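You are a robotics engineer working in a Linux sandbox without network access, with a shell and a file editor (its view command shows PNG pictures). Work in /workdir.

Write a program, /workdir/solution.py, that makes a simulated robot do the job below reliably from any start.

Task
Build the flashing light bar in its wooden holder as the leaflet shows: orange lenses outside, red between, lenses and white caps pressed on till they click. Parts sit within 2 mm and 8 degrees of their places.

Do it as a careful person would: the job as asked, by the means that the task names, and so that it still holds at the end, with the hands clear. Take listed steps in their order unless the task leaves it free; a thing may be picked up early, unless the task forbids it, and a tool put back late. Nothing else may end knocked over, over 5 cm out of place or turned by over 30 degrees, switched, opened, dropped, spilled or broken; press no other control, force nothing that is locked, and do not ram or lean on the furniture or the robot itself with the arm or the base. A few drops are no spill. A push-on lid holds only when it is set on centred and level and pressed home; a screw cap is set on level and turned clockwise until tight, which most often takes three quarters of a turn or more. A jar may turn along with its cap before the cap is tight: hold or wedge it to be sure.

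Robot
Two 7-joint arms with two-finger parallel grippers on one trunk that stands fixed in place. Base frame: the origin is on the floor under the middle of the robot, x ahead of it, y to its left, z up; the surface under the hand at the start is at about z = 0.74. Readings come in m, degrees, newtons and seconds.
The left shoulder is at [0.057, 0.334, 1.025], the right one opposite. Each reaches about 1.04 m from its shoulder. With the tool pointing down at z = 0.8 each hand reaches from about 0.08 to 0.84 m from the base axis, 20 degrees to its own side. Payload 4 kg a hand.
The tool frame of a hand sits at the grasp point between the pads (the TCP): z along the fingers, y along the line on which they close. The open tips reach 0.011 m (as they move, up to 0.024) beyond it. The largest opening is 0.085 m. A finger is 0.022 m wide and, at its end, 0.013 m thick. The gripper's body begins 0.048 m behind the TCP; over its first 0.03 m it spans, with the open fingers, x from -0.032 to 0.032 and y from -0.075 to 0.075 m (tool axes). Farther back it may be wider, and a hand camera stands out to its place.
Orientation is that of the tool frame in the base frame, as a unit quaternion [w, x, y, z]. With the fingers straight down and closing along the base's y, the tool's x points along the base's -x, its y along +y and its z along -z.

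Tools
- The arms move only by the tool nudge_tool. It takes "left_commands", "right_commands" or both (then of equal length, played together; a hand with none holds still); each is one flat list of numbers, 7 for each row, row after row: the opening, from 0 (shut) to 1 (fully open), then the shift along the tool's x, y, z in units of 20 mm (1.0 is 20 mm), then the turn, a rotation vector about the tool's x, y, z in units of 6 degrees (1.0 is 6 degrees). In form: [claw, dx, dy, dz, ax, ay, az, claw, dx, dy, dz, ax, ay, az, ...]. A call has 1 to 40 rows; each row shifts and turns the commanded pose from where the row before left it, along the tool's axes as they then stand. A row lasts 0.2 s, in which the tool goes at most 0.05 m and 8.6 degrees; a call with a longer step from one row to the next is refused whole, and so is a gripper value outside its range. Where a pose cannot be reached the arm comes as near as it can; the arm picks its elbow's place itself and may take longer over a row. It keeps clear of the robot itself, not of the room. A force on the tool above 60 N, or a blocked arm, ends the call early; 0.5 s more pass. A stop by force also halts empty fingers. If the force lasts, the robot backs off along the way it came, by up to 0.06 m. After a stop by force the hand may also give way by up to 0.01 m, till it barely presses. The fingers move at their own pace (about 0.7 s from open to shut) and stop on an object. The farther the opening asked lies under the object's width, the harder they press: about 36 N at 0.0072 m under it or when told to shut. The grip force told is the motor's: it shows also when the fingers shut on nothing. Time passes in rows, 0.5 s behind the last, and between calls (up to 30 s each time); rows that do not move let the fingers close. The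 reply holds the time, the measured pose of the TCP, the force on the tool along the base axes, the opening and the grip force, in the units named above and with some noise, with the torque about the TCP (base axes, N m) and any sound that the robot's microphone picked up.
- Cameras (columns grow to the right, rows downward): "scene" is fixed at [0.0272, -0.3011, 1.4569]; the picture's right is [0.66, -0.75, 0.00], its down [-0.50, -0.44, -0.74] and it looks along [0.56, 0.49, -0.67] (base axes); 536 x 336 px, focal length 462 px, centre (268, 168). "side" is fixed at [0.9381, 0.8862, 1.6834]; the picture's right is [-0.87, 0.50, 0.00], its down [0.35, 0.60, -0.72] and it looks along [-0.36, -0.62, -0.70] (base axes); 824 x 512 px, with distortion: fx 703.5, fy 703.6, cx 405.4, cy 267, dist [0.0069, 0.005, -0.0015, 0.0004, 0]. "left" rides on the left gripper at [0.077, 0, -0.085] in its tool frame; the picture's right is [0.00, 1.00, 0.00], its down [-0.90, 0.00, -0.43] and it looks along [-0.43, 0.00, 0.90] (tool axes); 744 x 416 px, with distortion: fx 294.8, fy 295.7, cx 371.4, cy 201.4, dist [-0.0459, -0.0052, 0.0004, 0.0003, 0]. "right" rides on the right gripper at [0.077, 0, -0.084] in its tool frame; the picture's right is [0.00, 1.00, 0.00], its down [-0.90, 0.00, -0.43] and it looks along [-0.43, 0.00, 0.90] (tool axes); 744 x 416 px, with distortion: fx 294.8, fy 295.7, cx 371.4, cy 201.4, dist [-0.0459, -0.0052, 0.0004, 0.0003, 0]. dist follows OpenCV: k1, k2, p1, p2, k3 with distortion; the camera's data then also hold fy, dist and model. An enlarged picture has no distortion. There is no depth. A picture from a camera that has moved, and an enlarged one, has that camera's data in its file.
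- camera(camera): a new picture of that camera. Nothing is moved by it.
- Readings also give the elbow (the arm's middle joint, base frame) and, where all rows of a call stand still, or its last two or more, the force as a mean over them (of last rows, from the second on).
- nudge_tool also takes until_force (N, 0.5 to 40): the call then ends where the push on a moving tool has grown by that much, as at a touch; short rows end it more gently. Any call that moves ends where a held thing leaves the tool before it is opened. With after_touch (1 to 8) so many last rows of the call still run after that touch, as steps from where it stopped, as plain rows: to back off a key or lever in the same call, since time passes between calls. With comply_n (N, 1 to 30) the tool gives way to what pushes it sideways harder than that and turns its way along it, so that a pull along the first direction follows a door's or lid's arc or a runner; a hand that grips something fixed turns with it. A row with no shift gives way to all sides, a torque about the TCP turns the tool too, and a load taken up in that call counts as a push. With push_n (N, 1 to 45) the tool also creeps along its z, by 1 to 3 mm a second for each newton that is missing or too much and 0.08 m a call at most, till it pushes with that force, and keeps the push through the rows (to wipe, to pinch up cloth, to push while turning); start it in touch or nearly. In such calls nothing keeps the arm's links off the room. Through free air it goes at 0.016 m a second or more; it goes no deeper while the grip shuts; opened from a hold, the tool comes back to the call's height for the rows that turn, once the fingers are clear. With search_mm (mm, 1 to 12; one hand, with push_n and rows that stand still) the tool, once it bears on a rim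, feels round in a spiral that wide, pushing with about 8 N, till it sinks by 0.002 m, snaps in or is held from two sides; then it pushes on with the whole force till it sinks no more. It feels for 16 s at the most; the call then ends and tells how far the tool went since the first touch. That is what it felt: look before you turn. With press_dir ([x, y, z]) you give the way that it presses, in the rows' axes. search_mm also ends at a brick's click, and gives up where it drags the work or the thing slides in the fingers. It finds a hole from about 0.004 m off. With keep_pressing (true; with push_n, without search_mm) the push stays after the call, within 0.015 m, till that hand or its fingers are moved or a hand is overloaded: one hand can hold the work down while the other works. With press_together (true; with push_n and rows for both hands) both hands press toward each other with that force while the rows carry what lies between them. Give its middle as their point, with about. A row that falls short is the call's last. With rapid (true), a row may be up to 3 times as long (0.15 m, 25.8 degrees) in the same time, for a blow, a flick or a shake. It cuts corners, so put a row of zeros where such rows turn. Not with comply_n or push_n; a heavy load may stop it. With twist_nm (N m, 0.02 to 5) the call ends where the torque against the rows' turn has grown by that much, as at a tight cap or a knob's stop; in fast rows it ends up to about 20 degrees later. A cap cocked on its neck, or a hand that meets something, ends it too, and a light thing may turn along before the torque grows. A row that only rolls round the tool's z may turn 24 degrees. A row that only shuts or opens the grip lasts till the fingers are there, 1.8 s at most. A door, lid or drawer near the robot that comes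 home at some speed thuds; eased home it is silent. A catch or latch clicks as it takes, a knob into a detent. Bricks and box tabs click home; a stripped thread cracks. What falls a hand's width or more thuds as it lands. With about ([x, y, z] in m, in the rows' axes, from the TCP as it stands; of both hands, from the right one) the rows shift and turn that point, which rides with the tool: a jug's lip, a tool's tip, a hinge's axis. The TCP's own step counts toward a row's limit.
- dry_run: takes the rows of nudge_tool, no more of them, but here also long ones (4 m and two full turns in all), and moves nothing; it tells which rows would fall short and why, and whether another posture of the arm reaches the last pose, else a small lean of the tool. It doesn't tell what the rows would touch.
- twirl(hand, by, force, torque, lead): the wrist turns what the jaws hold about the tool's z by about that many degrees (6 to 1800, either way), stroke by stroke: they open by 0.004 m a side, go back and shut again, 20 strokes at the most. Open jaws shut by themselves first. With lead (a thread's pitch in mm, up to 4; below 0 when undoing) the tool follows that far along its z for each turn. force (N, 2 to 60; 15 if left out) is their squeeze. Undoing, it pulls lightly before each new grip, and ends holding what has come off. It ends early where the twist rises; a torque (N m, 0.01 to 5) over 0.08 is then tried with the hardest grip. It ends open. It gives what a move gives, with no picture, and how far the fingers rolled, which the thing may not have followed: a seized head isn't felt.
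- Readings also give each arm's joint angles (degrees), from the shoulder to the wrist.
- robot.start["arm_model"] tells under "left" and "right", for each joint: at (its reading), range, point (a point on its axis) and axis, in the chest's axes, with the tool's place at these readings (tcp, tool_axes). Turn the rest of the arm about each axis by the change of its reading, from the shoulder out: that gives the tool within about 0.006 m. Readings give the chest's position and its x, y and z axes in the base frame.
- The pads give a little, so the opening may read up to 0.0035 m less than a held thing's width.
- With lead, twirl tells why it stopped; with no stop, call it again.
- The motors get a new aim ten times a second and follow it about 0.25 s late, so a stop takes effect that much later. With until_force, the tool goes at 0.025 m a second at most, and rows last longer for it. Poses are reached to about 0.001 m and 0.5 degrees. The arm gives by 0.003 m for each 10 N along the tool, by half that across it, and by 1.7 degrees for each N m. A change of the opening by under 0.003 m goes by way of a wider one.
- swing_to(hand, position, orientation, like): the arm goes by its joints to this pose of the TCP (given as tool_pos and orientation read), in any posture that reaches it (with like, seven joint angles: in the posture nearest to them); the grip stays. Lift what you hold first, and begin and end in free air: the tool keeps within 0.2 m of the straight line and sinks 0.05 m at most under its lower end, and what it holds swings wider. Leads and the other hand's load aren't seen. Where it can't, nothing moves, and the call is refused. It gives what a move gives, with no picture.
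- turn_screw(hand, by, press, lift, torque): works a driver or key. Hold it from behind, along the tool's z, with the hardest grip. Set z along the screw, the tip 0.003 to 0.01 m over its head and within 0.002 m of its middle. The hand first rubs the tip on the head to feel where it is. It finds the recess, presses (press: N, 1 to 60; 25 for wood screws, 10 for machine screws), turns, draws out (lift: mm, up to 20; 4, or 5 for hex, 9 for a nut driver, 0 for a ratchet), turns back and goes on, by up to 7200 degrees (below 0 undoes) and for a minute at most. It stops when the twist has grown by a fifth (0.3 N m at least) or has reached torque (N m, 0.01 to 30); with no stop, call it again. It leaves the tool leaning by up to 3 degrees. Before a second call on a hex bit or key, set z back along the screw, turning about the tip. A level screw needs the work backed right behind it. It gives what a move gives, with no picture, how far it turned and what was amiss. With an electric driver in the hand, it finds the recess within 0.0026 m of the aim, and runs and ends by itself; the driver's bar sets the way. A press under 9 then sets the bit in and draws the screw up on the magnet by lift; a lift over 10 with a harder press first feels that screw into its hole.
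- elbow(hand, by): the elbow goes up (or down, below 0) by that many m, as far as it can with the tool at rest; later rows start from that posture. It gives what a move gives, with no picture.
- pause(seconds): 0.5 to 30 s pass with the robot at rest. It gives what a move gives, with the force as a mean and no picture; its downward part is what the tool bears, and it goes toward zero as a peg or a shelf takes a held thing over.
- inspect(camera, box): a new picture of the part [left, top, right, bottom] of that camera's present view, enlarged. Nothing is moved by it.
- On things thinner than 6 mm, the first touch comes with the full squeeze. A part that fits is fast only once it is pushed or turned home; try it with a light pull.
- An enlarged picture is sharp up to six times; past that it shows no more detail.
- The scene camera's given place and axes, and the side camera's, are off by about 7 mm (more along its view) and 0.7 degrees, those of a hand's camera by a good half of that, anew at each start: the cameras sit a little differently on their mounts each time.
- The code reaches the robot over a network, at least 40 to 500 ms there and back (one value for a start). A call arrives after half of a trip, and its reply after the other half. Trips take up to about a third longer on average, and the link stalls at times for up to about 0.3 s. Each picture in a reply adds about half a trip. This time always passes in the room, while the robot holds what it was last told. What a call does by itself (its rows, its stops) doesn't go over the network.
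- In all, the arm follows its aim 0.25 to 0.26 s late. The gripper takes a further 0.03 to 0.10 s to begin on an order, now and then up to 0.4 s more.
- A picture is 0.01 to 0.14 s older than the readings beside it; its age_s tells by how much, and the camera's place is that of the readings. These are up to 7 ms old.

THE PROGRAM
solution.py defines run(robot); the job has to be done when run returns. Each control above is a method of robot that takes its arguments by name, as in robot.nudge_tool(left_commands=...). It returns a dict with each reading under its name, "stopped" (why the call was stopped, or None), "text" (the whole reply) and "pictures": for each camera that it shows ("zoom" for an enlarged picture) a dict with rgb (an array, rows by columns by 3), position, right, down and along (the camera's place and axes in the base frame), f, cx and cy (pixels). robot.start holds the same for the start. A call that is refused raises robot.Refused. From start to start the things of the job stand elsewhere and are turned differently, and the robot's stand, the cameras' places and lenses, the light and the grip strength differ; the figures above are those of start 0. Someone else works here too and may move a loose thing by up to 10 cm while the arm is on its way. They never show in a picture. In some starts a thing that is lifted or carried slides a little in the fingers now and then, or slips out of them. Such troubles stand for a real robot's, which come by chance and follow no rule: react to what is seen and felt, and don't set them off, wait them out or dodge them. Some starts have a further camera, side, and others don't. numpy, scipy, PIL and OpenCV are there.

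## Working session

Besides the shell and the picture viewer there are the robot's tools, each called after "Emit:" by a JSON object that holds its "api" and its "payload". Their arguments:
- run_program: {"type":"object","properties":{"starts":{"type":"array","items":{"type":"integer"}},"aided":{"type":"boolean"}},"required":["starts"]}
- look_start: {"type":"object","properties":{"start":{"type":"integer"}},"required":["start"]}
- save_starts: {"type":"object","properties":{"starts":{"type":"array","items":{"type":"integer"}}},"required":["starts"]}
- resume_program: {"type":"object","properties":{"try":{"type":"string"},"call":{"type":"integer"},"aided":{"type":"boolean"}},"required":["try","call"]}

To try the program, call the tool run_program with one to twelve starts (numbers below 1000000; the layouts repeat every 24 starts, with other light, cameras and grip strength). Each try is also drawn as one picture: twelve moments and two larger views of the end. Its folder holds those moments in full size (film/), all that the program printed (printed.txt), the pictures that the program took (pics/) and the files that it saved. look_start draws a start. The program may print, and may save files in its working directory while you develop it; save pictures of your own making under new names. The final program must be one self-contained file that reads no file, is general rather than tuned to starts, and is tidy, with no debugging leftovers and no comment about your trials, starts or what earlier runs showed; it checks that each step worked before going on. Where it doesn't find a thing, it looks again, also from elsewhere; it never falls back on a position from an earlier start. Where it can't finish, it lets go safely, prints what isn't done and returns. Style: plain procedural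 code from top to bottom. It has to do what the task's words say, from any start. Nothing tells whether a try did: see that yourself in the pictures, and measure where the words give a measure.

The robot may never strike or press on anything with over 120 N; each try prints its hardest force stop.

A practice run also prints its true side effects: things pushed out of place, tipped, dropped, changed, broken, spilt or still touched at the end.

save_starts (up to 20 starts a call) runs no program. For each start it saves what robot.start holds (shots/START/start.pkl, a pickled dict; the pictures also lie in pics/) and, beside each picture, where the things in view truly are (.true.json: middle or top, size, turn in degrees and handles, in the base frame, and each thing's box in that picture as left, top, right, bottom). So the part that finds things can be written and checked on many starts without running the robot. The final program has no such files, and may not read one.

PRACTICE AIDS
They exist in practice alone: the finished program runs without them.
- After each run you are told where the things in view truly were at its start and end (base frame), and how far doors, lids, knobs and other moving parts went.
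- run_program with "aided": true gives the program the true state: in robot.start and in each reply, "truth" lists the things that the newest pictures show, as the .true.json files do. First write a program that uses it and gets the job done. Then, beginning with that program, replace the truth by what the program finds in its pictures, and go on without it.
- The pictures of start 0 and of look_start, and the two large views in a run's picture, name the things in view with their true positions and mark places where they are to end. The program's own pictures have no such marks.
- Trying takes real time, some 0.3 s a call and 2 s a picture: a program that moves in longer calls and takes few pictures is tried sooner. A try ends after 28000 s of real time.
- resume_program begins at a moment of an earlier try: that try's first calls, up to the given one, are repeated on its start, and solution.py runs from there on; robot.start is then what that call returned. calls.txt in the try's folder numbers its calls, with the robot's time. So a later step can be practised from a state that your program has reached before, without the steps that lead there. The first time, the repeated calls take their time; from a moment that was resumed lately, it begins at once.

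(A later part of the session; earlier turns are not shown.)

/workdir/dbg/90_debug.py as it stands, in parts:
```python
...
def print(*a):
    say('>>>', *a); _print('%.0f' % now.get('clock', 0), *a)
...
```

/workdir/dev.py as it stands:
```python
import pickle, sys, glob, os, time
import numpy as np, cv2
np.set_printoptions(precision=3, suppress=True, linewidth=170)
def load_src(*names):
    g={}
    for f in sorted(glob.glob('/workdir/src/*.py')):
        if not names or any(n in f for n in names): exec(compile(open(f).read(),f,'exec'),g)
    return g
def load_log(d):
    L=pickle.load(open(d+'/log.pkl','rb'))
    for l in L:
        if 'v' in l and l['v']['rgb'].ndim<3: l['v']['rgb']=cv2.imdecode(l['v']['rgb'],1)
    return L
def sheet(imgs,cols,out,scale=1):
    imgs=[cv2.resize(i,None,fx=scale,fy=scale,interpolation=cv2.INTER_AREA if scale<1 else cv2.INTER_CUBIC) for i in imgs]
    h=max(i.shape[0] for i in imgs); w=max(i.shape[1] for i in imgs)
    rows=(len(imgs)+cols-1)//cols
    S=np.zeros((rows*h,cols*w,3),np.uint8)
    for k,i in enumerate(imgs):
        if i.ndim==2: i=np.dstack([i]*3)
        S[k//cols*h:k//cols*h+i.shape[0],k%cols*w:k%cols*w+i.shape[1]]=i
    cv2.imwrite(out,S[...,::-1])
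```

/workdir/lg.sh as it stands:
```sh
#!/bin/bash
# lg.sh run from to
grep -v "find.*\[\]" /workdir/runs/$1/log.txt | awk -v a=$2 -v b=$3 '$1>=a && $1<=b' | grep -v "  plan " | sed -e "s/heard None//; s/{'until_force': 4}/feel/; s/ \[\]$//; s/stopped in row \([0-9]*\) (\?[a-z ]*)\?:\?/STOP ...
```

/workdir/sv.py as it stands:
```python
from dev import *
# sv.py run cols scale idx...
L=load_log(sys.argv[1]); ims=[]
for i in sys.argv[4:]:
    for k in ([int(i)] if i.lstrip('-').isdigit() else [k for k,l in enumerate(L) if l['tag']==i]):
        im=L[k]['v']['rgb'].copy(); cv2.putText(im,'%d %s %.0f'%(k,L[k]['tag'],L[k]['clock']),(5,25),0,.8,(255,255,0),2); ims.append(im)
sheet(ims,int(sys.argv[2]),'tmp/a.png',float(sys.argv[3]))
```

```bash
cd /workdir && grep -n "find flasher\|plan \|>>>\|TAKE\|fitted" runs/021_start28/log.txt | cut -c1-200 | head -70
```

```text
9:  35.0   find flasher ['[115.6 72.0 -1.4] y24 t0 q0.81'] t 5.1
15:  48.0   find flasher ['[-87.6 36.2 2.9] y64 t18 q0.82'] t 4.5
28:  89.5   find flasher ['[-85.9 36.4 2.2] y64 t18 q0.85', '[-37.4 145.4 -2.5] y156 t1 q0.74'] t 7.0
34: 105.4   find flasher ['[37.2 163.5 -0.1] y-129 t13 q0.83', '[115.6 72.0 0.0] y24 t2 q0.78'] t 5.6
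39: 105.4   plan flasher [115.7 71.8 0.0] t 0.1 left cost 6.8 yaw 24 lean 0 w 21.0/30.0 z 24.9 seat -0.07200000000000001
40: 105.4   plan flasher [-86.9 38.0 5.3] t 1.0 None
41: 105.4   plan flasher [-38.7 145.7 0.0] t 0.6 left cost 17.2 yaw 156 lean 0 w 21.0/30.0 z 24.9 seat None
42: 105.4   plan flasher [37.0 163.8 3.4] t 0.6 left cost 16.7 yaw 142 lean 0 w 34.1/43.1 z 24.2 seat None
44: 122.8   find flasher ['[115.6 71.6 0.3] y24 t0 q0.86'] t 1.2
45: 122.8   plan flasher [115.7 71.7 0.0] t 0.2 left cost 5.8 yaw 24 lean 0 w 21.0/30.0 z 24.9 seat -0.07200000000000001
46: 122.8 TAKE flasher left
53: 140.1 >>> Trouble: the flasher sits askew in the fingers
57: 150.2   plan flasher [90.3 74.3 0.0] t 0.2 left cost 5.1 yaw 90 lean 0 w 21.0/30.0 z 24.9 seat -0.07200000000000001
58: 150.2   plan flasher [-86.9 38.0 5.3] t 1.0 None
59: 150.2   plan flasher [-38.7 145.7 0.0] t 0.7 left cost 17.2 yaw 156 lean 0 w 21.0/30.0 z 24.9 seat None
60: 150.2   plan flasher [37.0 163.8 3.4] t 0.8 left cost 16.7 yaw 142 lean 0 w 34.1/43.1 z 24.2 seat None
62: 159.4   find flasher ['[91.0 74.9 -2.2] y-90 t2 q0.85'] t 1.3
63: 159.4   plan flasher [91.0 73.8 0.0] t 0.2 left cost 4.1 yaw 90 lean 0 w 21.0/30.0 z 24.9 seat -0.07200000000000001
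64: 159.4 TAKE flasher left
75: 180.4   fitted
76: 180.4   plan flasher [-86.9 38.0 5.3] t 1.1 None
77: 180.4   plan flasher [-38.7 145.7 0.0] t 0.7 left cost 17.2 yaw 156 lean 0 w 21.0/30.0 z 24.9 seat None
78: 180.4   plan flasher [37.0 163.8 3.4] t 0.8 left cost 16.7 yaw 142 lean 0 w 34.1/43.1 z 24.2 seat None
80: 186.0   find flasher ['[36.2 165.0 -0.1] y-129 t1 q0.83'] t 1.3
81: 186.0   plan flasher [36.2 165.0 0.0] t 0.2 left cost 5.1 yaw 51 lean 0 w 21.0/30.0 z 24.9 seat -0.024
83: 191.9   find flasher ['[36.8 165.0 -1.3] y-129 t1 q0.87'] t 1.4
84: 191.9   plan flasher [36.5 164.6 0.0] t 0.1 left cost 4.1 yaw 51 lean 0 w 21.0/30.0 z 24.9 seat -0.024
85: 191.9 TAKE flasher left
92: 204.0 >>> Trouble: the flasher sits askew in the fingers
96: 214.7   plan flasher [-86.9 38.0 5.3] t 1.3 None
97: 214.7   plan flasher [-38.7 145.7 0.0] t 0.8 left cost 17.2 yaw 156 lean 0 w 21.0/30.0 z 24.9 seat None
98: 214.7   plan flasher [89.6 57.2 0.0] t 0.2 left cost 4.2 yaw 90 lean 0 w 21.0/30.0 z 24.9 seat -0.024
100: 218.4   find flasher ['[89.6 57.6 -0.3] y-90 t1 q0.84'] t 1.5
101: 218.4   plan flasher [89.5 57.5 0.0] t 0.2 left cost 4.2 yaw 90 lean 0 w 21.0/30.0 z 24.9 seat -0.024
102: 218.4 TAKE flasher left
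117: 241.9   fitted
118: 241.9   plan flasher [-86.9 38.0 5.3] t 1.2 None
119: 241.9   plan flasher [-38.7 145.7 0.0] t 0.8 left cost 17.2 yaw 156 lean 0 w 21.0/30.0 z 24.9 seat None
121: 247.2   find flasher ['[-39.6 146.5 0.0] y156 t1 q0.81'] t 1.4
122: 247.2   plan flasher [-39.7 146.5 0.0] t 0.9 left cost 15.7 yaw 156 lean 0 w 21.0/30.0 z 24.9 seat None
123: 247.2 TAKE flasher left
131: 265.3   plan flasher [-86.9 38.0 5.3] t 1.1 None
132: 265.3   plan flasher [2.1 178.3 0.0] t 0.2 left cost 4.9 yaw 156 lean 0 w 21.0/30.0 z 24.9 seat 0.024
134: 268.1   find flasher ['[3.0 178.3 -0.3] y156 t0 q0.80'] t 1.4
135: 268.1   plan flasher [3.1 178.2 0.0] t 0.2 left cost 4.9 yaw 156 lean 0 w 21.0/30.0 z 24.9 seat 0.024
136: 268.1 TAKE flasher left
147: 290.8   fitted
148: 290.8   plan flasher [-86.9 38.0 5.3] t 0.9 None
149: 290.8   plan red lens [-96.3 -48.1 -0.5] t 2.1 left cost 16.2 yaw 136 lean 0 w 38.5/47.5 z 30.2 seat None
152: 298.8   plan red lens [-96.2 -47.4 0.5] t 2.5 left cost 15.2 yaw 130 lean 0 w 38.5/47.5 z 31.3 seat None
153: 298.8 TAKE red lens left
161: 316.1   plan flasher [-86.9 38.0 5.3] t 0.8 None
162: 316.1   plan red lens [-94.4 -46.2 0.0] t 1.5 left cost 15.2 yaw 130 lean 0 w 38.5/47.5 z 30.8 seat None
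165: 320.0   plan red lens [-94.1 -46.2 0.5] t 1.9 left cost 15.2 yaw 124 lean 0 w 38.5/47.5 z 31.3 seat None
166: 320.0 TAKE red lens left
174: 336.6   plan flasher [-86.9 38.0 5.3] t 1.1 None
175: 336.6   plan red lens [-93.7 -46.1 0.0] t 1.9 left cost 15.2 yaw 124 lean 0 w 38.5/47.5 z 30.8 seat None
178: 341.1   plan red lens [-93.4 -45.8 0.5] t 1.6 left cost 15.2 yaw 120 lean 0 w 38.5/47.5 z 31.3 seat None
179: 341.1 TAKE red lens left
187: 357.7   plan flasher [-86.9 38.0 5.3] t 0.8 None
188: 357.7   plan red lens [-101.1 -46.1 0.0] t 1.8 left cost 15.2 yaw 120 lean 0 w 38.5/47.5 z 30.8 seat None
191: 361.8   plan red lens [-100.7 -46.1 0.4] t 2.0 left cost 15.2 yaw 117 lean 0 w 38.5/47.5 z 31.1 seat None
192: 361.8 TAKE red lens left
200: 379.1   plan flasher [-86.9 38.0 5.3] t 0.8 None
201: 379.1   plan red lens [-101.7 -45.7 0.0] t 1.6 left cost 15.2 yaw 117 lean 0 w 38.5/47.5 z 30.8 seat None
204: 383.1   plan red lens [-101.1 -45.4 0.4] t 1.7 left cost 15.2 yaw 115 lean 0 w 38.5/47.5 z 31.2 seat None
205: 383.1 TAKE red lens left
213: 399.3   plan flasher [-86.9 38.0 5.3] t 0.8 None
214: 399.3   plan red lens [-102.2 -46.0 0.0] t 1.7 left cost 15.2 yaw 115 lean 0 w 38.5/47.5 z 30.8 seat None
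217: 403.2   plan red lens [-101.8 -45.7 0.5] t 2.0 left cost 15.2 yaw 121 lean 0 w 38.5/47.5 z 31.2 seat None
```

```bash
cd /workdir && python3 sv.py runs/021_start28 2 0.9 5 6 12 13
```

```text
(no output)
```

View /workdir/tmp/a.png

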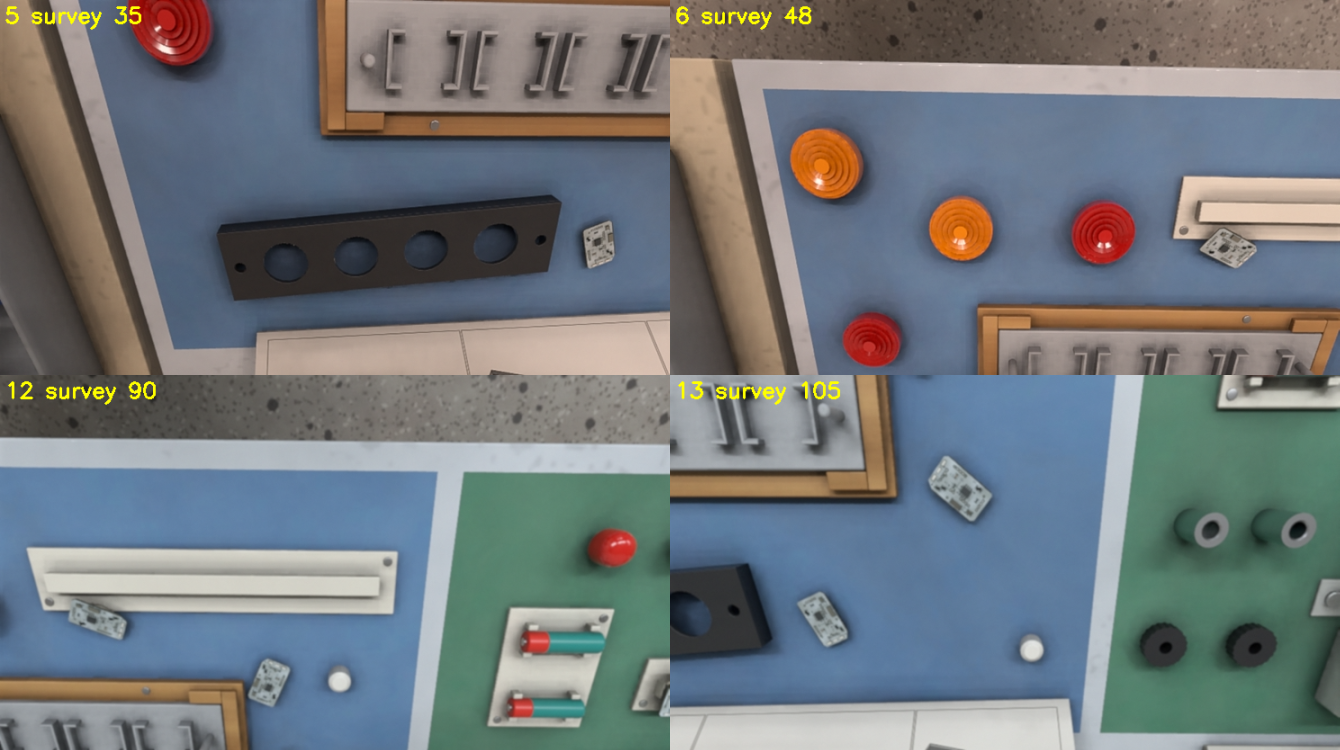

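```bash
cd /workdir && ./lg.sh 021_start31 140 260 170; echo; ./lg.sh 021_start32 260 335 170; grep "plan " runs/021_start32/log.txt | awk '$1>260 && $1<335'
```

```text
142.7 L feel miss [-0.1 -0.4 1.7] F [-1.2, -0.3, 2.1] w 20.9/9N 
142.7 part-goal [0.4 -0.1 -0.3](0.0 -0.0 0.2)
145.4 fitted
149.0 look #16 look_again
149.0 find flasher ['[-72.8 -90.5 -2.2] y-69 t1 q0.86'] t 1.2
149.0 TAKE flasher left
153.7 L feel miss [0.8 -0.4 -0.5] F [0.5, -0.7, -1.0] w 30.1/0N 
155.2 L feel miss [0.2 -0.4 7.5] F [0.3, -0.1, 0.6] w 30.1/0N STOP4
156.3 >>> Trouble: the fingers met something on the way to the flasher
161.1 look #17 look_again
161.1 find flasher ['[-44.1 206.1 -0.5] y14 t0 q0.84'] t 1.3
161.1 TAKE flasher left
165.7 L feel miss [-0.4 1.3 -0.4] F [0.4, -0.3, -0.8] w 30.1/0N 
167.1 L feel miss [-0.1 -0.3 1.7] F [-0.2, 0.9, 1.2] w 30.1/0N 
168.3 L {} miss [0.6 0.1 0.6] F [-1.4, -0.2, 4.5] w 20.8/9N 
169.5 took w 20.8 grip [-0.4 0.0 24.0]
169.5 FIT flasher -0.024
173.7 look #18 check_grip
173.7 in hand [-0.1 -0.5 23.9] tilt 0.2 q 0.72
175.7 L {} miss [-0.7 0.1 -0.1] F [-0.1, 0.3, 0.6] w 20.8/10N 
178.5 L feel miss [1.0 -0.9 1.9] F [-0.3, 0.7, 2.3] w 20.8/9N 
178.5 part-goal [0.9 1.0 -0.1](0.0 -0.0 0.0)
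181.3 fitted
184.6 look #19 look_again
184.6 find flasher ['[-87.1 -117.4 -0.3] y-69 t0 q0.86'] t 1.3
184.6 >>> Trouble: the flasher is not where it was seen
188.4 look #20 look_again
188.4 find flasher ['[-87.2 -117.2 -1.6] y-69 t1 q0.86'] t 0.9
188.4 TAKE flasher left
193.3 L feel miss [-0.0 -0.1 0.2] F [-1.4, 0.4, 0.2] w 29.8/0N 
195.1 L feel miss [0.3 -0.1 1.9] F [-1.2, 0.4, 0.1] w 29.8/0N STOP4
196.8 L {} miss [-0.2 -0.1 0.5] F [1.0, 0.0, 3.0] w 20.8/8N 
198.0 took w 20.8 grip [-0.2 0.0 24.1]
198.0 FIT flasher 0.024
201.0 look #21 check_grip
201.0 in hand [-0.1 -0.5 23.9] tilt 0.3 q 0.71
202.9 L {} miss [0.2 0.3 -0.1] F [0.3, 0.4, 0.1] w 20.8/8N 
204.9 L feel miss [0.0 0.5 9.7] F [0.6, -0.1, 0.8] w 20.8/8N STOP7
204.9 part-goal [-0.5 -0.0 7.7](-0.2 -0.0 -0.3)
207.7 L feel miss [-0.4 -0.5 1.8] F [-0.9, 1.0, 2.2] w 20.8/8N 
207.7 part-goal [0.5 -0.4 -0.2](0.0 -0.0 0.2)
210.6 fitted
214.8 look #22 look_again
214.8 find flasher ['[-169.2 164.5 -0.3] y158 t1 q0.78'] t 1.5
214.8 TAKE flasher left
219.7 L feel miss [-0.0 0.1 0.0] F [0.0, 0.3, -0.3] w 29.9/0N 
221.1 L feel miss [-0.2 0.0 1.6] F [-0.3, 0.2, 1.8] w 29.9/0N 
222.1 L {} miss [0.4 -0.4 0.7] F [-1.9, 0.2, 5.8] w 20.7/9N 
223.3 took w 20.7 grip [-0.3 0.0 24.0]
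223.3 FIT flasher 0.07200000000000001
226.8 TRUE tilted flasher unit [0.599, 0.166, 0.743] -101.0 180
226.8 L {} miss [-43.0 57.4 28.6] F [-0.2, -0.1, 0.3] w 16.7/0N STOP15 the held thing left the tool
226.8 >>> Trouble: the flasher slipped out of the fingers
234.7 look #23 survey
234.7 find flasher ['[-0.4 22.8 14.3] y-90 t2 q0.78', '[0.3 71.3 12.9] y-90 t1 q0.77', '[-1.0 -24.5 13.8] y-90 t3 q0.77'] t 6.4
249.0 look #24 survey
249.0 find flasher ['[-1.6 -24.8 14.5] y-90 t1 q0.85', '[-0.9 22.9 14.0] y-90 t0 q0.81'] t 5.4
256.8 look #25 survey
256.8 find flasher ['[-1.2 22.2 12.8] y-90 t1 q0.81', '[-2.1 -25.3 13.2] y-90 t1 q0.79'] t 6.9

260.4 L feel miss [0.8 0.5 1.7] F [-0.2, 0.6, 3.1] w 21.2/13N 
260.4 part-goal [-0.4 0.8 -0.3](0.0 -0.2 0.1)
263.8 fitted
267.8 look #23 survey
267.8 find flasher ['[-118.2 172.9 10.5] y-8 t41 q0.84'] t 9.6
285.3 look #24 look_again
285.3 >>> Trouble: the flasher is not where it was seen
291.9 look #25 survey
291.9 find flasher ['[-118.3 173.2 11.4] y-8 t41 q0.86'] t 8.6
308.2 look #26 look_again
308.2 >>> Trouble: the flasher is not where it was seen
314.9 look #27 survey
314.9 find flasher ['[-118.4 172.9 11.1] y-9 t42 q0.84'] t 7.5
329.9 look #28 look_again
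329.9 >>> Trouble: the flasher is not where it was seen
 267.8   plan flasher [-118.6 172.9 11.9] t 1.3 left cost 16.3 yaw 172 lean 0 w 21.2/30.2 z 36.0 seat None
 291.9   plan flasher [-118.4 173.2 11.8] t 1.1 left cost 16.2 yaw 172 lean 0 w 21.2/30.2 z 36.0 seat None
 314.9   plan flasher [-118.7 172.9 12.0] t 1.1 left cost 16.3 yaw 171 lean 0 w 21.2/30.2 z 36.0 seat None
```

```bash
cd /workdir && python3 sv.py runs/021_start32 2 0.9 23 24 && cp tmp/a.png tmp/b.png && ./lg.sh 021_start35 100 400 150 | grep -v "feel miss\|L {} miss\|R {} miss" | head -120
```

```text
108.8 look #13 survey
108.8 find flasher ['[5.2 236.2 2.8] y53 t22 q0.86', '[9.6 153.9 1.9] y163 t16 q0.84'] t 6.2
108.8 find cover ['[92.7 15.9 0.2] y-94 t0 q0.80'] t 2.1
108.8 find cap ['[-10.9 190.3 0.0] y-2 t0 q1.00', '[151.6 89.7 0.0] y-0 t0 q0.99'] t 1.5
128.3 look #14 look_again
128.3 find flasher ['[10.8 154.4 -0.2] y164 t1 q0.83'] t 1.1
128.3 TAKE flasher left
138.9 took w 34.1 grip [-1.2 0.0 23.0]
138.9 set down at [49.6 168.9 23.0] yaw 74 t 0.4
154.4 look #15 look_again
154.4 find flasher ['[50.3 169.8 -0.1] y163 t1 q0.79'] t 1.3
154.4 TAKE flasher left
164.6 took w 20.9 grip [-0.5 0.0 24.0]
164.6 FIT flasher -0.07200000000000001
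169.2 look #16 check_grip
169.2 in hand [0.4 -0.4 25.7] tilt 1.0 q 0.73
174.9 part-goal [0.2 -1.2 2.3](-0.0 -0.3 0.0)
177.3 part-goal [-0.2 0.9 2.3](0.2 0.4 0.1)
180.1 part-goal [0.1 0.5 2.2](-0.2 0.1 0.1)
182.9 part-goal [-0.0 -0.4 2.1](-0.0 -0.3 -0.4)
185.7 part-goal [0.6 0.4 2.2](0.3 -0.0 -0.0)
188.5 part-goal [-1.1 -0.6 2.1](-0.3 0.2 0.0)
190.1 >>> Trouble: the flasher did not go into its place
191.5 set down at [34.0 161.7 24.1] yaw 270 t 0.5
196.4 part-goal [-90.7 36.4 -11.9](-0.0 -0.3 -0.0)
208.8 look #17 look_again
208.8 find flasher ['[36.4 162.4 -1.1] y-90 t1 q0.84'] t 1.3
208.8 TAKE flasher left
219.2 took w 20.7 grip [0.2 -0.0 24.0]
219.2 FIT flasher -0.07200000000000001
221.5 look #18 check_grip
221.5 in hand [0.3 -0.3 23.4] tilt 0.4 q 0.72
227.3 part-goal [-0.3 0.3 -0.0](-0.1 0.2 0.1)
231.1 fitted
236.8 look #19 look_again
236.8 find flasher ['[5.8 235.0 -0.2] y55 t1 q0.84'] t 1.1
242.7 look #20 look_again
242.7 find flasher ['[5.2 234.0 -2.6] y55 t2 q0.85'] t 1.4
242.7 TAKE flasher left
254.3 took w 20.8 grip [-1.2 0.0 23.8]
254.3 FIT flasher -0.024
260.0 look #21 check_grip
260.0 in hand [-1.0 -0.4 24.6] tilt 0.5 q 0.73
265.3 part-goal [-0.0 -0.3 3.5](-0.1 0.1 0.1)
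267.4 part-goal [0.3 0.2 3.6](-0.1 0.1 0.1)
269.7 part-goal [-0.7 -0.3 3.6](-0.1 0.1 0.1)
272.1 part-goal [0.2 0.3 3.6](0.2 -0.2 -0.2)
274.1 part-goal [0.1 0.6 3.6](0.2 -0.2 -0.2)
276.2 part-goal [0.1 0.6 3.6](-0.1 0.2 0.3)
277.7 >>> Trouble: the flasher did not go into its place
279.1 set down at [49.9 161.1 23.9] yaw 90 t 0.5
284.1 part-goal [-137.6 49.8 -13.2](0.2 0.1 -0.4)
290.7 look #22 look_again
290.7 find flasher ['[50.4 162.0 -1.0] y-90 t0 q0.83'] t 0.9
290.7 TAKE flasher left
300.8 took w 20.5 grip [-0.2 0.0 23.8]
300.8 FIT flasher -0.024
303.3 look #23 check_grip
303.3 in hand [-0.5 -0.3 23.8] tilt 0.8 q 0.73
307.6 part-goal [-0.8 1.1 7.9](0.6 -0.1 0.1)
309.9 part-goal [-0.6 0.1 8.1](-0.5 -0.2 -0.2)
311.8 part-goal [-1.4 -0.6 8.1](-0.1 0.1 0.1)
314.6 part-goal [-0.2 0.4 3.2](-0.1 0.1 0.1)
317.1 part-goal [0.1 0.1 0.1](0.2 -0.2 -0.4)
320.7 fitted
324.8 look #24 look_again
324.8 find flasher ['[-69.3 164.9 0.0] y140 t1 q0.78'] t 1.1
324.8 TAKE flasher left
335.2 took w 20.8 grip [-11.9 0.0 24.0]
335.2 set down at [-42.2 184.1 24.0] yaw 170 t 0.5
340.7 part-goal [-163.5 -55.9 -13.9](0.2 0.2 -99.6)
346.6 look #25 look_again
346.6 find flasher ['[-55.9 187.5 0.3] y171 t1 q0.79'] t 0.9
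346.6 TAKE flasher left
357.1 took w 20.8 grip [-0.3 0.0 23.8]
357.1 FIT flasher 0.024
361.6 look #26 check_grip
361.6 in hand [0.4 -0.4 23.5] tilt 0.9 q 0.73
365.6 part-goal [-0.6 -0.7 7.9](0.0 0.3 -0.2)
367.8 part-goal [-0.7 0.6 8.3](-0.2 -0.4 -0.1)
369.9 part-goal [-0.7 -0.2 7.9](0.0 0.2 0.4)
372.2 part-goal [-1.2 -0.7 8.1](0.2 -0.2 -0.2)
375.2 part-goal [-0.6 -0.2 0.1](0.0 0.2 -0.2)
378.8 fitted
388.1 look #27 look_again
388.1 find flasher ['[166.5 -33.4 -1.5] y-167 t1 q0.86'] t 1.1
388.1 TAKE flasher left
399.6 took w 20.7 grip [0.9 0.0 25.2]
399.6 set down at [119.2 -150.6 25.2] yaw 13 t 0.4
```

View /workdir/tmp/b.png

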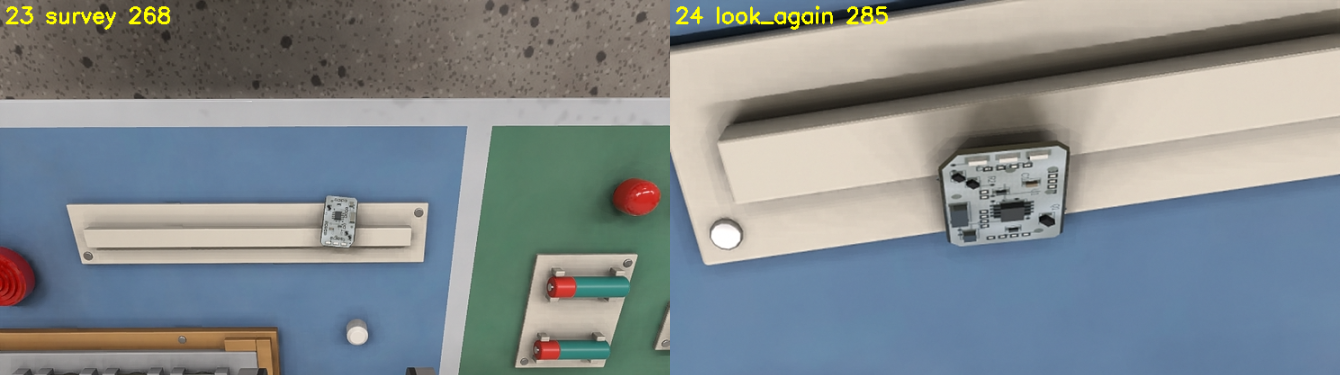

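```bash
cd /workdir && ./lg.sh 021_start35 400 560 170 | grep -v "feel miss\|L {} miss\|R {} miss" | head -80; python3 sv.py runs/021_start35 2 0.9 review run
```

```text
404.6 part-goal [124.8 122.0 -12.1](-0.0 0.2 -76.9)
418.6 look #28 look_again
418.6 find flasher ['[122.1 -148.9 -1.1] y-167 t1 q0.88'] t 0.9
418.6 TAKE flasher right
429.6 took w 21.2 grip [0.4 0.0 24.0]
429.6 FIT flasher 0.07200000000000001
439.7 look #29 check_grip
439.7 in hand [0.8 0.4 23.8] tilt 0.5 q 0.73
445.1 part-goal [0.0 -0.6 -0.4](0.2 -0.0 -0.2)
448.8 fitted
461.3 look #30 review
461.3 find flasher ['[-4.3 75.7 15.8] y-63 t11 q0.85'] t 1.0
461.3 find flasher ['[-0.4 24.6 13.8] y-90 t1 q0.86'] t 0.9
461.3 find flasher ['[-1.0 -23.4 13.9] y-90 t1 q0.86'] t 0.7
461.3 find flasher ['[-0.9 -71.0 13.9] y-90 t1 q0.84'] t 0.8
461.3 SEEN flasher [-3.7 -4.3 1.8](-2.9 11.0 26.4) False
461.3 SEEN flasher [-0.6 -0.4 -0.2](0.7 0.5 0.0) True
461.3 SEEN flasher [-0.6 -1.0 -0.1](0.5 0.7 0.1) True
461.3 SEEN flasher [-1.0 -0.9 -0.1](0.2 0.5 -0.1) True
472.0 look #31 review
472.0 find flasher ['[-4.3 75.5 16.0] y-64 t10 q0.84'] t 0.8
472.0 SEEN flasher [-3.5 -4.3 2.0](-1.8 10.3 26.0) False
472.0 PRESS DOWN
481.1 L {'push_n': 4} miss [-0.1 0.5 -1.2] F [-0.3, 1.6, 3.3] w 0.0/17N 
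482.9 L {'push_n': 6} miss [0.4 -0.1 -0.4] F [-1.5, -0.3, 5.2] w 0.0/18N 
485.4 pressed True
487.6 look #32 look_again
487.6 find cover ['[94.0 14.8 -0.0] y-94 t0 q0.94'] t 1.7
487.6 TAKE cover left
497.6 took w 17.3 grip [-0.0 0.0 32.1]
497.6 FIT cover 0.0
504.2 part-goal [0.8 -0.3 -0.3](-0.2 0.2 0.2)
507.9 fitted
515.2 look #33 review
523.8 look #34 review
523.8 find cover ['[-0.9 -0.9 13.9] y-90 t0 q0.81'] t 1.7
523.8 SEEN cover [0.9 -0.9 -0.1](-0.2 -0.0 0.3) True
532.0 look #35 look_again
532.0 find cap ['[-9.6 189.7 0.2] y1 t0 q1.00'] t 0.2
532.0 TAKE cap left
542.2 took w 14.7 grip [0.0 0.0 28.4]
542.2 FIT cap -0.10400000000000001
547.3 part-goal [-0.3 0.9 5.4](0.1 0.1 -0.2)
551.8 L {'push_n': 9, 'search_mm': 4} miss [1.6 -0.6 -5.2] F [-0.1, 0.0, 1.3] w 14.7/32N heard snap STOP2 it sank and bears again, or is held from two sides
552.8 part-goal [-1.0 -0.7 0.2](0.3 0.2 -0.2)
554.7 L {'push_n': 10} miss [0.0 -0.1 -0.1] F [-4.4, 1.2, 9.9] w 14.7/32N 
555.8 part-goal [-1.1 -0.6 0.2](0.2 0.4 -0.2)
559.3 fitted
```

View /workdir/tmp/a.png

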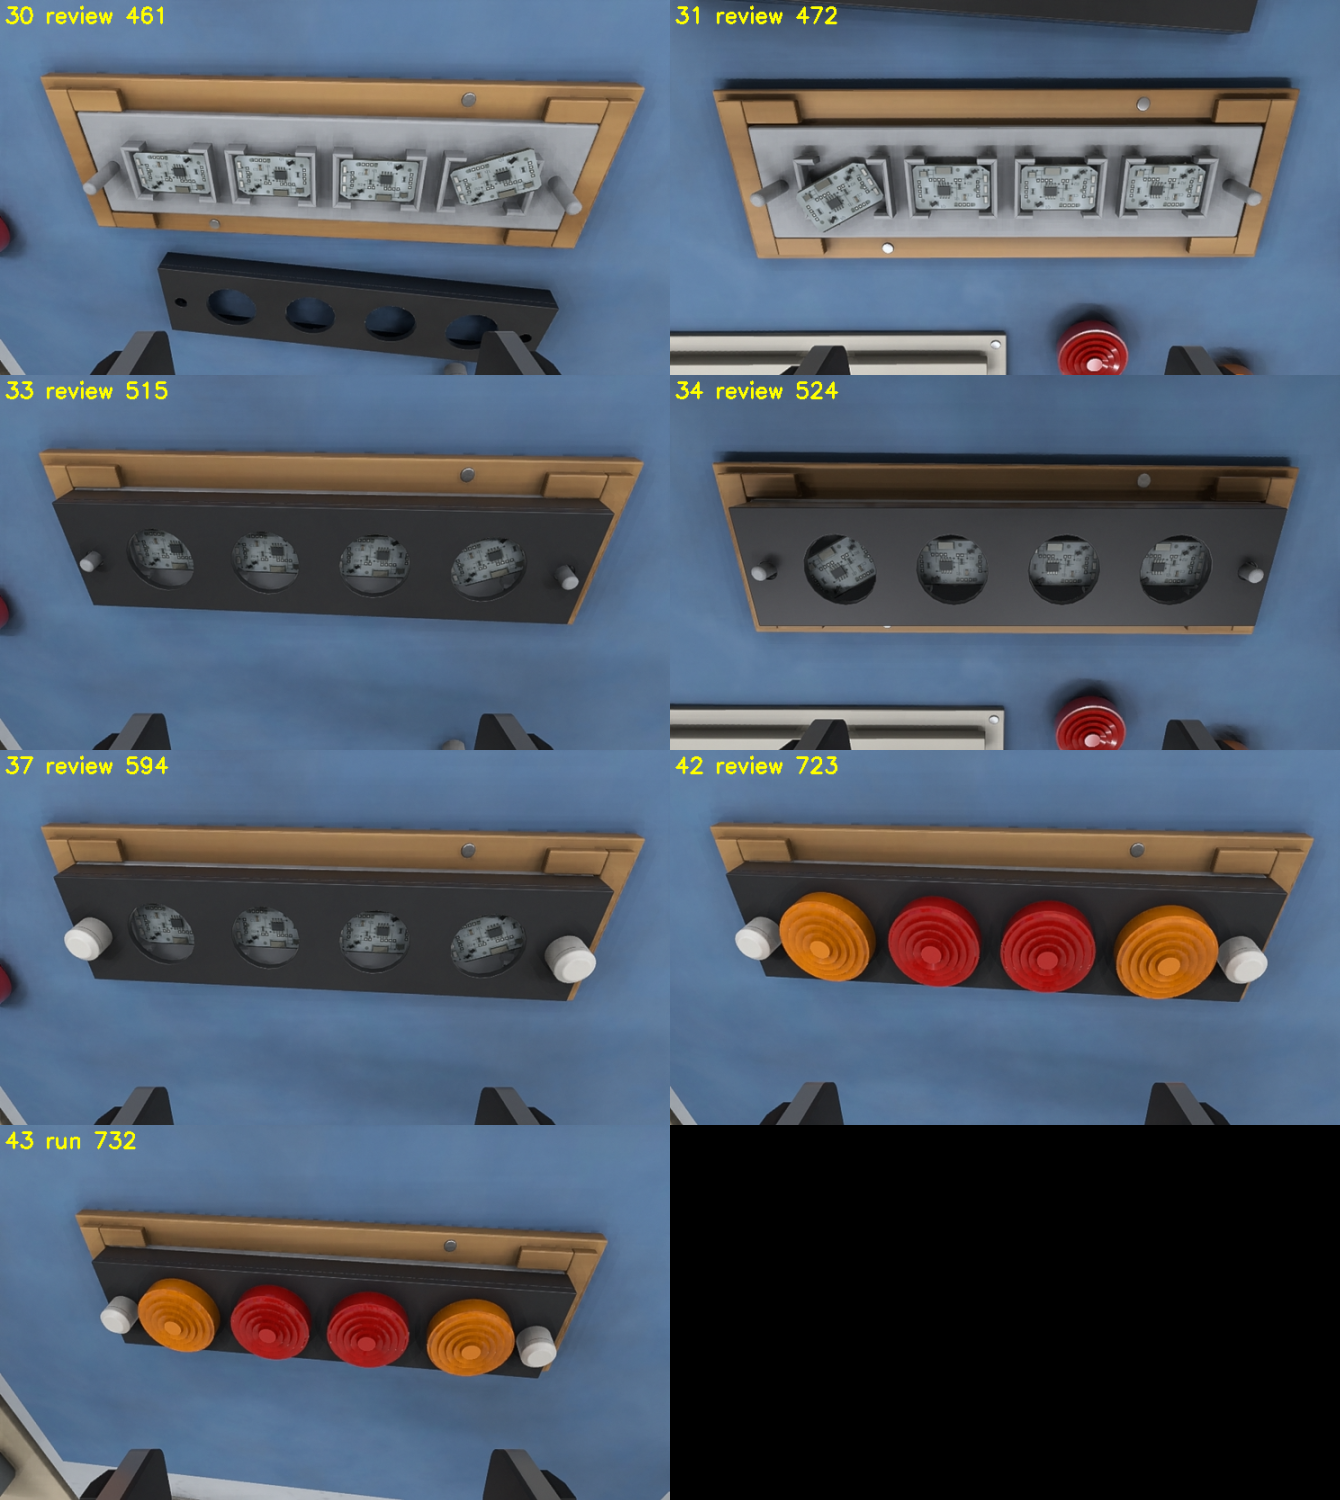

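```bash
cd /workdir && cat > t1.py <<'E'
from dev import *
L=load_log(sys.argv[1])
for k,l in enumerate(L):
    if l['truth'] and float(sys.argv[2])<=l['clock']<=float(sys.argv[3]):
        print(k,l['tag'],'%.0f'%l['clock'],[(t['name'][:5],np.round(np.array(t['centre'])*1000).astype(int).tolist(),t['yaw'],t['tilt']) for t in l['truth'] if ('flasher' in t['name'] and t['centre'][2]>.752) or 'plate' in t['name']])
E
python3 t1.py runs/021_start35 215 465; ./lg.sh 021_start35 219 280 170
```

```text
18 check_grip 222 [('flash', [574, 177, 776], -90.0, 0), ('grey ', [575, 105, 763], -90.0, 0)]
19 look_again 237 [('flash', [576, 178, 757], -90.0, 0)]
20 look_again 243 [('flash', [576, 178, 757], -90.0, 0)]
21 check_grip 260 [('flash', [576, 178, 757], -90.0, 0), ('flash', [574, 131, 774], -90.0, 0), ('grey ', [575, 106, 763], -90.0, 0)]
22 look_again 291 [('flash', [571, 180, 759], -64.0, 11), ('grey ', [575, 104, 763], -90.0, 0)]
23 check_grip 303 [('flash', [571, 180, 759], -64.0, 11), ('flash', [574, 129, 776], -90.0, 1), ('grey ', [575, 104, 763], -90.0, 0)]
24 look_again 325 [('flash', [571, 180, 759], -64.0, 11), ('flash', [575, 129, 757], -90.0, 0), ('grey ', [574, 105, 763], -90.0, 0)]
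25 look_again 347 [('flash', [571, 180, 759], -64.0, 11), ('flash', [575, 129, 757], -90.0, 0)]
26 check_grip 362 [('flash', [571, 180, 759], -64.0, 11), ('flash', [576, 81, 775], -90.0, 0), ('flash', [575, 129, 757], -90.0, 0), ('grey ', [574, 105, 763], -90.0, 0)]
27 look_again 388 [('flash', [571, 180, 759], -64.0, 11), ('flash', [574, 81, 757], -90.0, 0), ('flash', [575, 129, 757], -90.0, 0), ('grey ', [574, 105, 763], -90.0, 0)]
28 look_again 419 [('flash', [571, 180, 759], -64.0, 11), ('flash', [574, 81, 757], -90.0, 0), ('flash', [575, 129, 757], -90.0, 0), ('grey ', [574, 105, 763], -90.0, 0)]
29 check_grip 440 [('flash', [571, 180, 759], -64.0, 11), ('flash', [574, 81, 757], -90.0, 0), ('flash', [575, 33, 775], -90.0, 0), ('flash', [575, 129, 757], -90.0, 0), ('grey ', [574, 105, 763], -90.0, 0)]
30 review 461 [('flash', [571, 180, 759], -64.0, 11), ('flash', [574, 82, 757], -90.0, 0), ('flash', [575, 34, 757], -90.0, 0), ('flash', [575, 130, 757], -90.0, 0), ('grey ', [574, 105, 763], -90.0, 0)]
219.2 took w 20.7 grip [0.2 -0.0 24.0]
219.2 FIT flasher -0.07200000000000001
221.5 look #18 check_grip
221.5 in hand [0.3 -0.3 23.4] tilt 0.4 q 0.72
224.1 L {} miss [1.1 -0.5 0.0] F [-1.0, 0.8, 0.5] w 20.7/12N 
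227.3 L feel miss [0.4 0.2 2.0] F [-0.8, -0.6, 1.1] w 20.7/12N STOP11
227.3 part-goal [-0.3 0.3 -0.0](-0.1 0.2 0.1)
231.1 fitted
236.8 look #19 look_again
236.8 find flasher ['[5.8 235.0 -0.2] y55 t1 q0.84'] t 1.1
242.7 look #20 look_again
242.7 find flasher ['[5.2 234.0 -2.6] y55 t2 q0.85'] t 1.4
242.7 TAKE flasher left
248.5 L feel miss [-0.1 -0.6 0.6] F [1.2, -0.4, 0.1] w 30.0/0N 
250.5 L feel miss [-0.4 -0.8 1.7] F [0.3, 0.1, -0.2] w 30.0/0N STOP4
251.5 L feel miss [0.0 0.4 0.3] F [-0.5, -0.7, 1.9] w 30.0/0N 
252.8 L {} miss [0.1 1.0 0.5] F [0.6, 0.1, 2.9] w 20.8/13N 
254.3 took w 20.8 grip [-1.2 0.0 23.8]
254.3 FIT flasher -0.024
260.0 look #21 check_grip
260.0 in hand [-1.0 -0.4 24.6] tilt 0.5 q 0.73
262.5 L {} miss [0.2 -0.3 0.4] F [-0.6, -0.3, 0.4] w 20.8/12N 
265.3 L feel miss [-0.3 -0.0 5.5] F [-0.5, -0.4, 1.3] w 20.8/13N STOP10
265.3 part-goal [-0.0 -0.3 3.5](-0.1 0.1 0.1)
267.4 L feel miss [0.2 -0.3 5.6] F [0.1, 0.1, 0.6] w 20.8/12N STOP6
267.4 part-goal [0.3 0.2 3.6](-0.1 0.1 0.1)
269.7 L feel miss [-0.3 0.7 5.6] F [-0.2, 0.2, -0.1] w 20.8/12N STOP7
269.7 part-goal [-0.7 -0.3 3.6](-0.1 0.1 0.1)
272.1 L feel miss [0.2 -0.1 5.6] F [0.3, 1.1, 0.2] w 20.8/12N STOP7
272.1 part-goal [0.2 0.3 3.6](0.2 -0.2 -0.2)
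274.1 L feel miss [0.5 -0.0 5.6] F [-0.4, -0.2, 0.8] w 20.8/12N STOP6
274.1 part-goal [0.1 0.6 3.6](0.2 -0.2 -0.2)
276.2 L feel miss [0.6 -0.2 5.6] F [-1.4, 0.0, 0.1] w 20.8/13N STOP6
276.2 part-goal [0.1 0.6 3.6](-0.1 0.2 0.3)
277.7 >>> Trouble: the flasher did not go into its place
279.1 set down at [49.9 161.1 23.9] yaw 90 t 0.5
```

```bash
cd /workdir && grep -c "TAKE" runs/*/log.txt 2>/dev/null | tr '\n' ' '; echo; grep "slipped\|left the tool" runs/*/log.txt | cut -c1-170; ls dbg; python3 - <<'E'
from dev import *
L=load_log('runs/021_start31')
g=load_src()
ims=[]
for k in (23,24,25,26,27,28,29,30):
    v=L[k]['v']; p=g['project'](v,np.array([.599,.166,.743]))
    if 40<p[0]<700 and 40<p[1]<380:
        x,y=p.astype(int); ims.append(v['rgb'][y-40:y+40,x-40:x+40])
sheet(ims,4,'tmp/a.png',4)
E
```

```text
runs/013_start0/log.txt:8 runs/013_start1/log.txt:16 runs/013_start2/log.txt:21 runs/013_start5/log.txt:17 runs/014_start0/log.txt:0 runs/015_start0/log.txt:0 runs/016_start0/log.txt:12 runs/016_start1/log.txt:20 runs/016_start2/log.txt:18 runs/016_start5/log.txt:15 runs/017_start1/log.txt:1 runs/017_start2/log.txt:1 runs/018_start1/log.txt:18 runs/018_start2/log.txt:11 runs/018_start3/log.txt:14 runs/019_start2/log.txt:7 runs/019_start3/log.txt:25 runs/020_start2/log.txt:5 runs/020_start3/log.txt:5 runs/021_start24/log.txt:14 runs/021_start28/log.txt:28 runs/021_start30/log.txt:16 runs/021_start31/log.txt:5 runs/021_start32/log.txt:4 runs/021_start33/log.txt:17 runs/021_start34/log.txt:12 runs/021_start35/log.txt:16 
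runs/013_start1/log.txt: 192.9   play right {} miss [0.6 0.7 3.9] F [0.3, -0.6, 1.7] w 0.0 heard None stopped in row 1 (right hand): the held thing left the tool; the com
runs/013_start1/log.txt: 213.4   play right {} miss [0.5 0.4 3.8] F [-0.2, -1.1, 0.7] w 0.0 heard None stopped in row 1 (right hand): the held thing left the tool; the co
runs/013_start2/log.txt: 473.5   play left {} miss [-32.2 236.6 25.7] F [-0.9, -1.5, 1.3] w 0.0 heard None stopped in row 5 (left hand): the held thing left the tool; the
runs/013_start2/log.txt: 473.5 >>> Trouble: the flasher slipped out of the fingers
runs/019_start2/log.txt: 278.2 >>> Trouble: the flasher slipped out of the fingers
runs/019_start2/log.txt: 486.5 >>> Trouble: the flasher slipped out of the fingers
runs/019_start3/log.txt: 740.4 >>> Trouble: the flasher slipped out of the fingers
runs/019_start3/log.txt: 741.5   play left {} miss [1.6 -1.5 -160.4] F [0.7, -0.5, 1.5] w 16.9/0N heard None stopped in row 1 (left hand): the held thing left the tool; t
runs/019_start3/log.txt:1828.6 >>> Trouble: the flasher slipped out of the fingers
runs/019_start3/log.txt:1829.7   play right {} miss [0.7 1.3 -148.6] F [0.0, 0.6, 0.7] w 16.8/0N heard None stopped in row 1 (right hand): the held thing left the tool; t
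runs/021_start31/log.txt: 226.8   play left {} miss [-43.0 57.4 28.6] F [-0.2, -0.1, 0.3] w 16.7/0N heard None stopped in row 15 (left hand): the held thing left the tool
runs/021_start31/log.txt: 226.8 >>> Trouble: the flasher slipped out of the fingers
runs/021_start33/log.txt: 360.4   play left {} miss [-0.3 -0.5 2.8] F [0.4, -0.1, 0.3] w 0.3/29N heard None stopped in row 7 (left hand): the held thing left the tool; th
runs/021_start33/log.txt: 360.4 >>> Trouble: the cover slipped out of the fingers
90_debug.py
x1.py
x2.py
```

View /workdir/tmp/a.png

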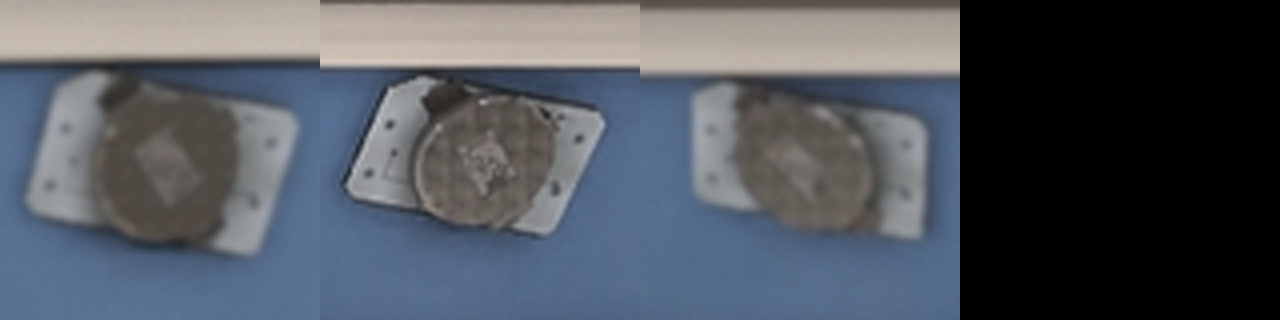

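```bash
cd /workdir && cat dbg/x2.py; cat mk.sh; grep "TRUE tilted" runs/*/log.txt | cut -c1-150 | head -20; ./lg.sh 021_start33 350 400 170
```

```text
def tru(goal):
    ts = [t for t in now.get('truth') or [] if 'flasher' in t['name']]
    t = min(ts, key=lambda t: np.linalg.norm(np.array(t['centre']) - goal[:3, 3]))
    return (np.array(t['centre']) - goal[:3, 3] - UP * .003), t['tilt']
def st(tag, hand, tool, goal):
    d, tilt = tru(goal)
    say('X', tag, six(change_between(tool, tool_pose(hand))), 'F', now[hand + '_ft_force'], 'w %.1f' % (opening(hand) / MM), 'true', mm(d), tilt)
    return tilt
def fit_in(robot, hand, seat, goal):
    load = arms[hand]["load"]
    travel(robot, hand, above(goal @ np.linalg.inv(load["grip"]), 18))
    check_grip(robot, hand)
    tool = goal @ np.linalg.inv(load["grip"])
    entry = tool @ frame([load["grip"][0, 3], 0, 0])
    grip_width = arms[hand]['width']
    move(robot, hand, above(entry, 11))
    for k in range(12):
        if not lower_in(robot, hand, entry, tool, 8, 12):
            move(robot, hand, above(tool, 18), step=5 * MM)
            raise KeyError('not in')
        st('in', hand, tool, goal)
        arms[hand]['load'] = None
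        set_fingers(robot, hand, 38 * MM)
        a = st('open', hand, tool, goal)
        move(robot, hand, ahead(tool_pose(hand), -15 * MM))
        if st('up', hand, tool, goal) > 3 or a > 3:
            say('EVENT'); look(robot, hand, apply(goal, SHAPES['flasher']), 30); break
        if k == 11: break
        set_fingers(robot, hand, 23.5 * MM)
        if not lower_in(robot, hand, entry, entry, 8, 12): break
        set_fingers(robot, hand, grip_width)
        st('shut', hand, tool, goal)
        if opening(hand) > 22 * MM:
            set_fingers(robot, hand, 38 * MM); break
        arms[hand]['load'] = load
        move(robot, hand, above(entry, 11), step=3 * MM)
    set_fingers(robot, hand, 38 * MM)
    move(robot, hand, ahead(tool_pose(hand), -65 * MM))
    load['part'].update(seat=seat, pose=goal); seat['part'] = load['part']
STEPS = STEPS[:1]
#!/bin/bash
cd /workdir
if [ "$1" = final ]; then cat src/*.py > solution.py; else cat src/*.py dbg/90_debug.py $@ > solution.py; fi
python -c "import ast;ast.parse(open('solution.py').read())" && wc -l solution.py
runs/021_start31/log.txt: 226.8   TRUE tilted flasher unit [0.599, 0.166, 0.743] -101.0 180
runs/021_start32/log.txt:   0.0   TRUE tilted flasher unit [0.505, 0.128, 0.753] -8.0 41
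354.0 L feel miss [-0.1 0.3 0.9] F [1.0, 0.0, -0.4] w 35.7/0N 
355.5 L feel miss [0.1 -0.5 -0.3] F [-0.6, -0.2, 0.1] w 35.7/0N 
356.9 L {} miss [0.1 0.2 0.2] F [-0.1, -0.3, 0.6] w 17.5/36N 
358.2 took w 17.5 grip [-2.0 -0.0 32.5]
358.2 FIT cover 0.0
360.4 L {} miss [-0.3 -0.5 2.8] F [0.4, -0.1, 0.3] w 0.3/29N STOP7 the held thing left the tool
360.4 >>> Trouble: the cover slipped out of the fingers
366.8 look #28 survey
377.8 look #29 survey
382.7 look #30 survey
393.4 look #31 survey
398.1 look #32 survey
398.1 find cover ['[71.7 66.2 0.6] y-90 t0 q0.92'] t 2.2
```

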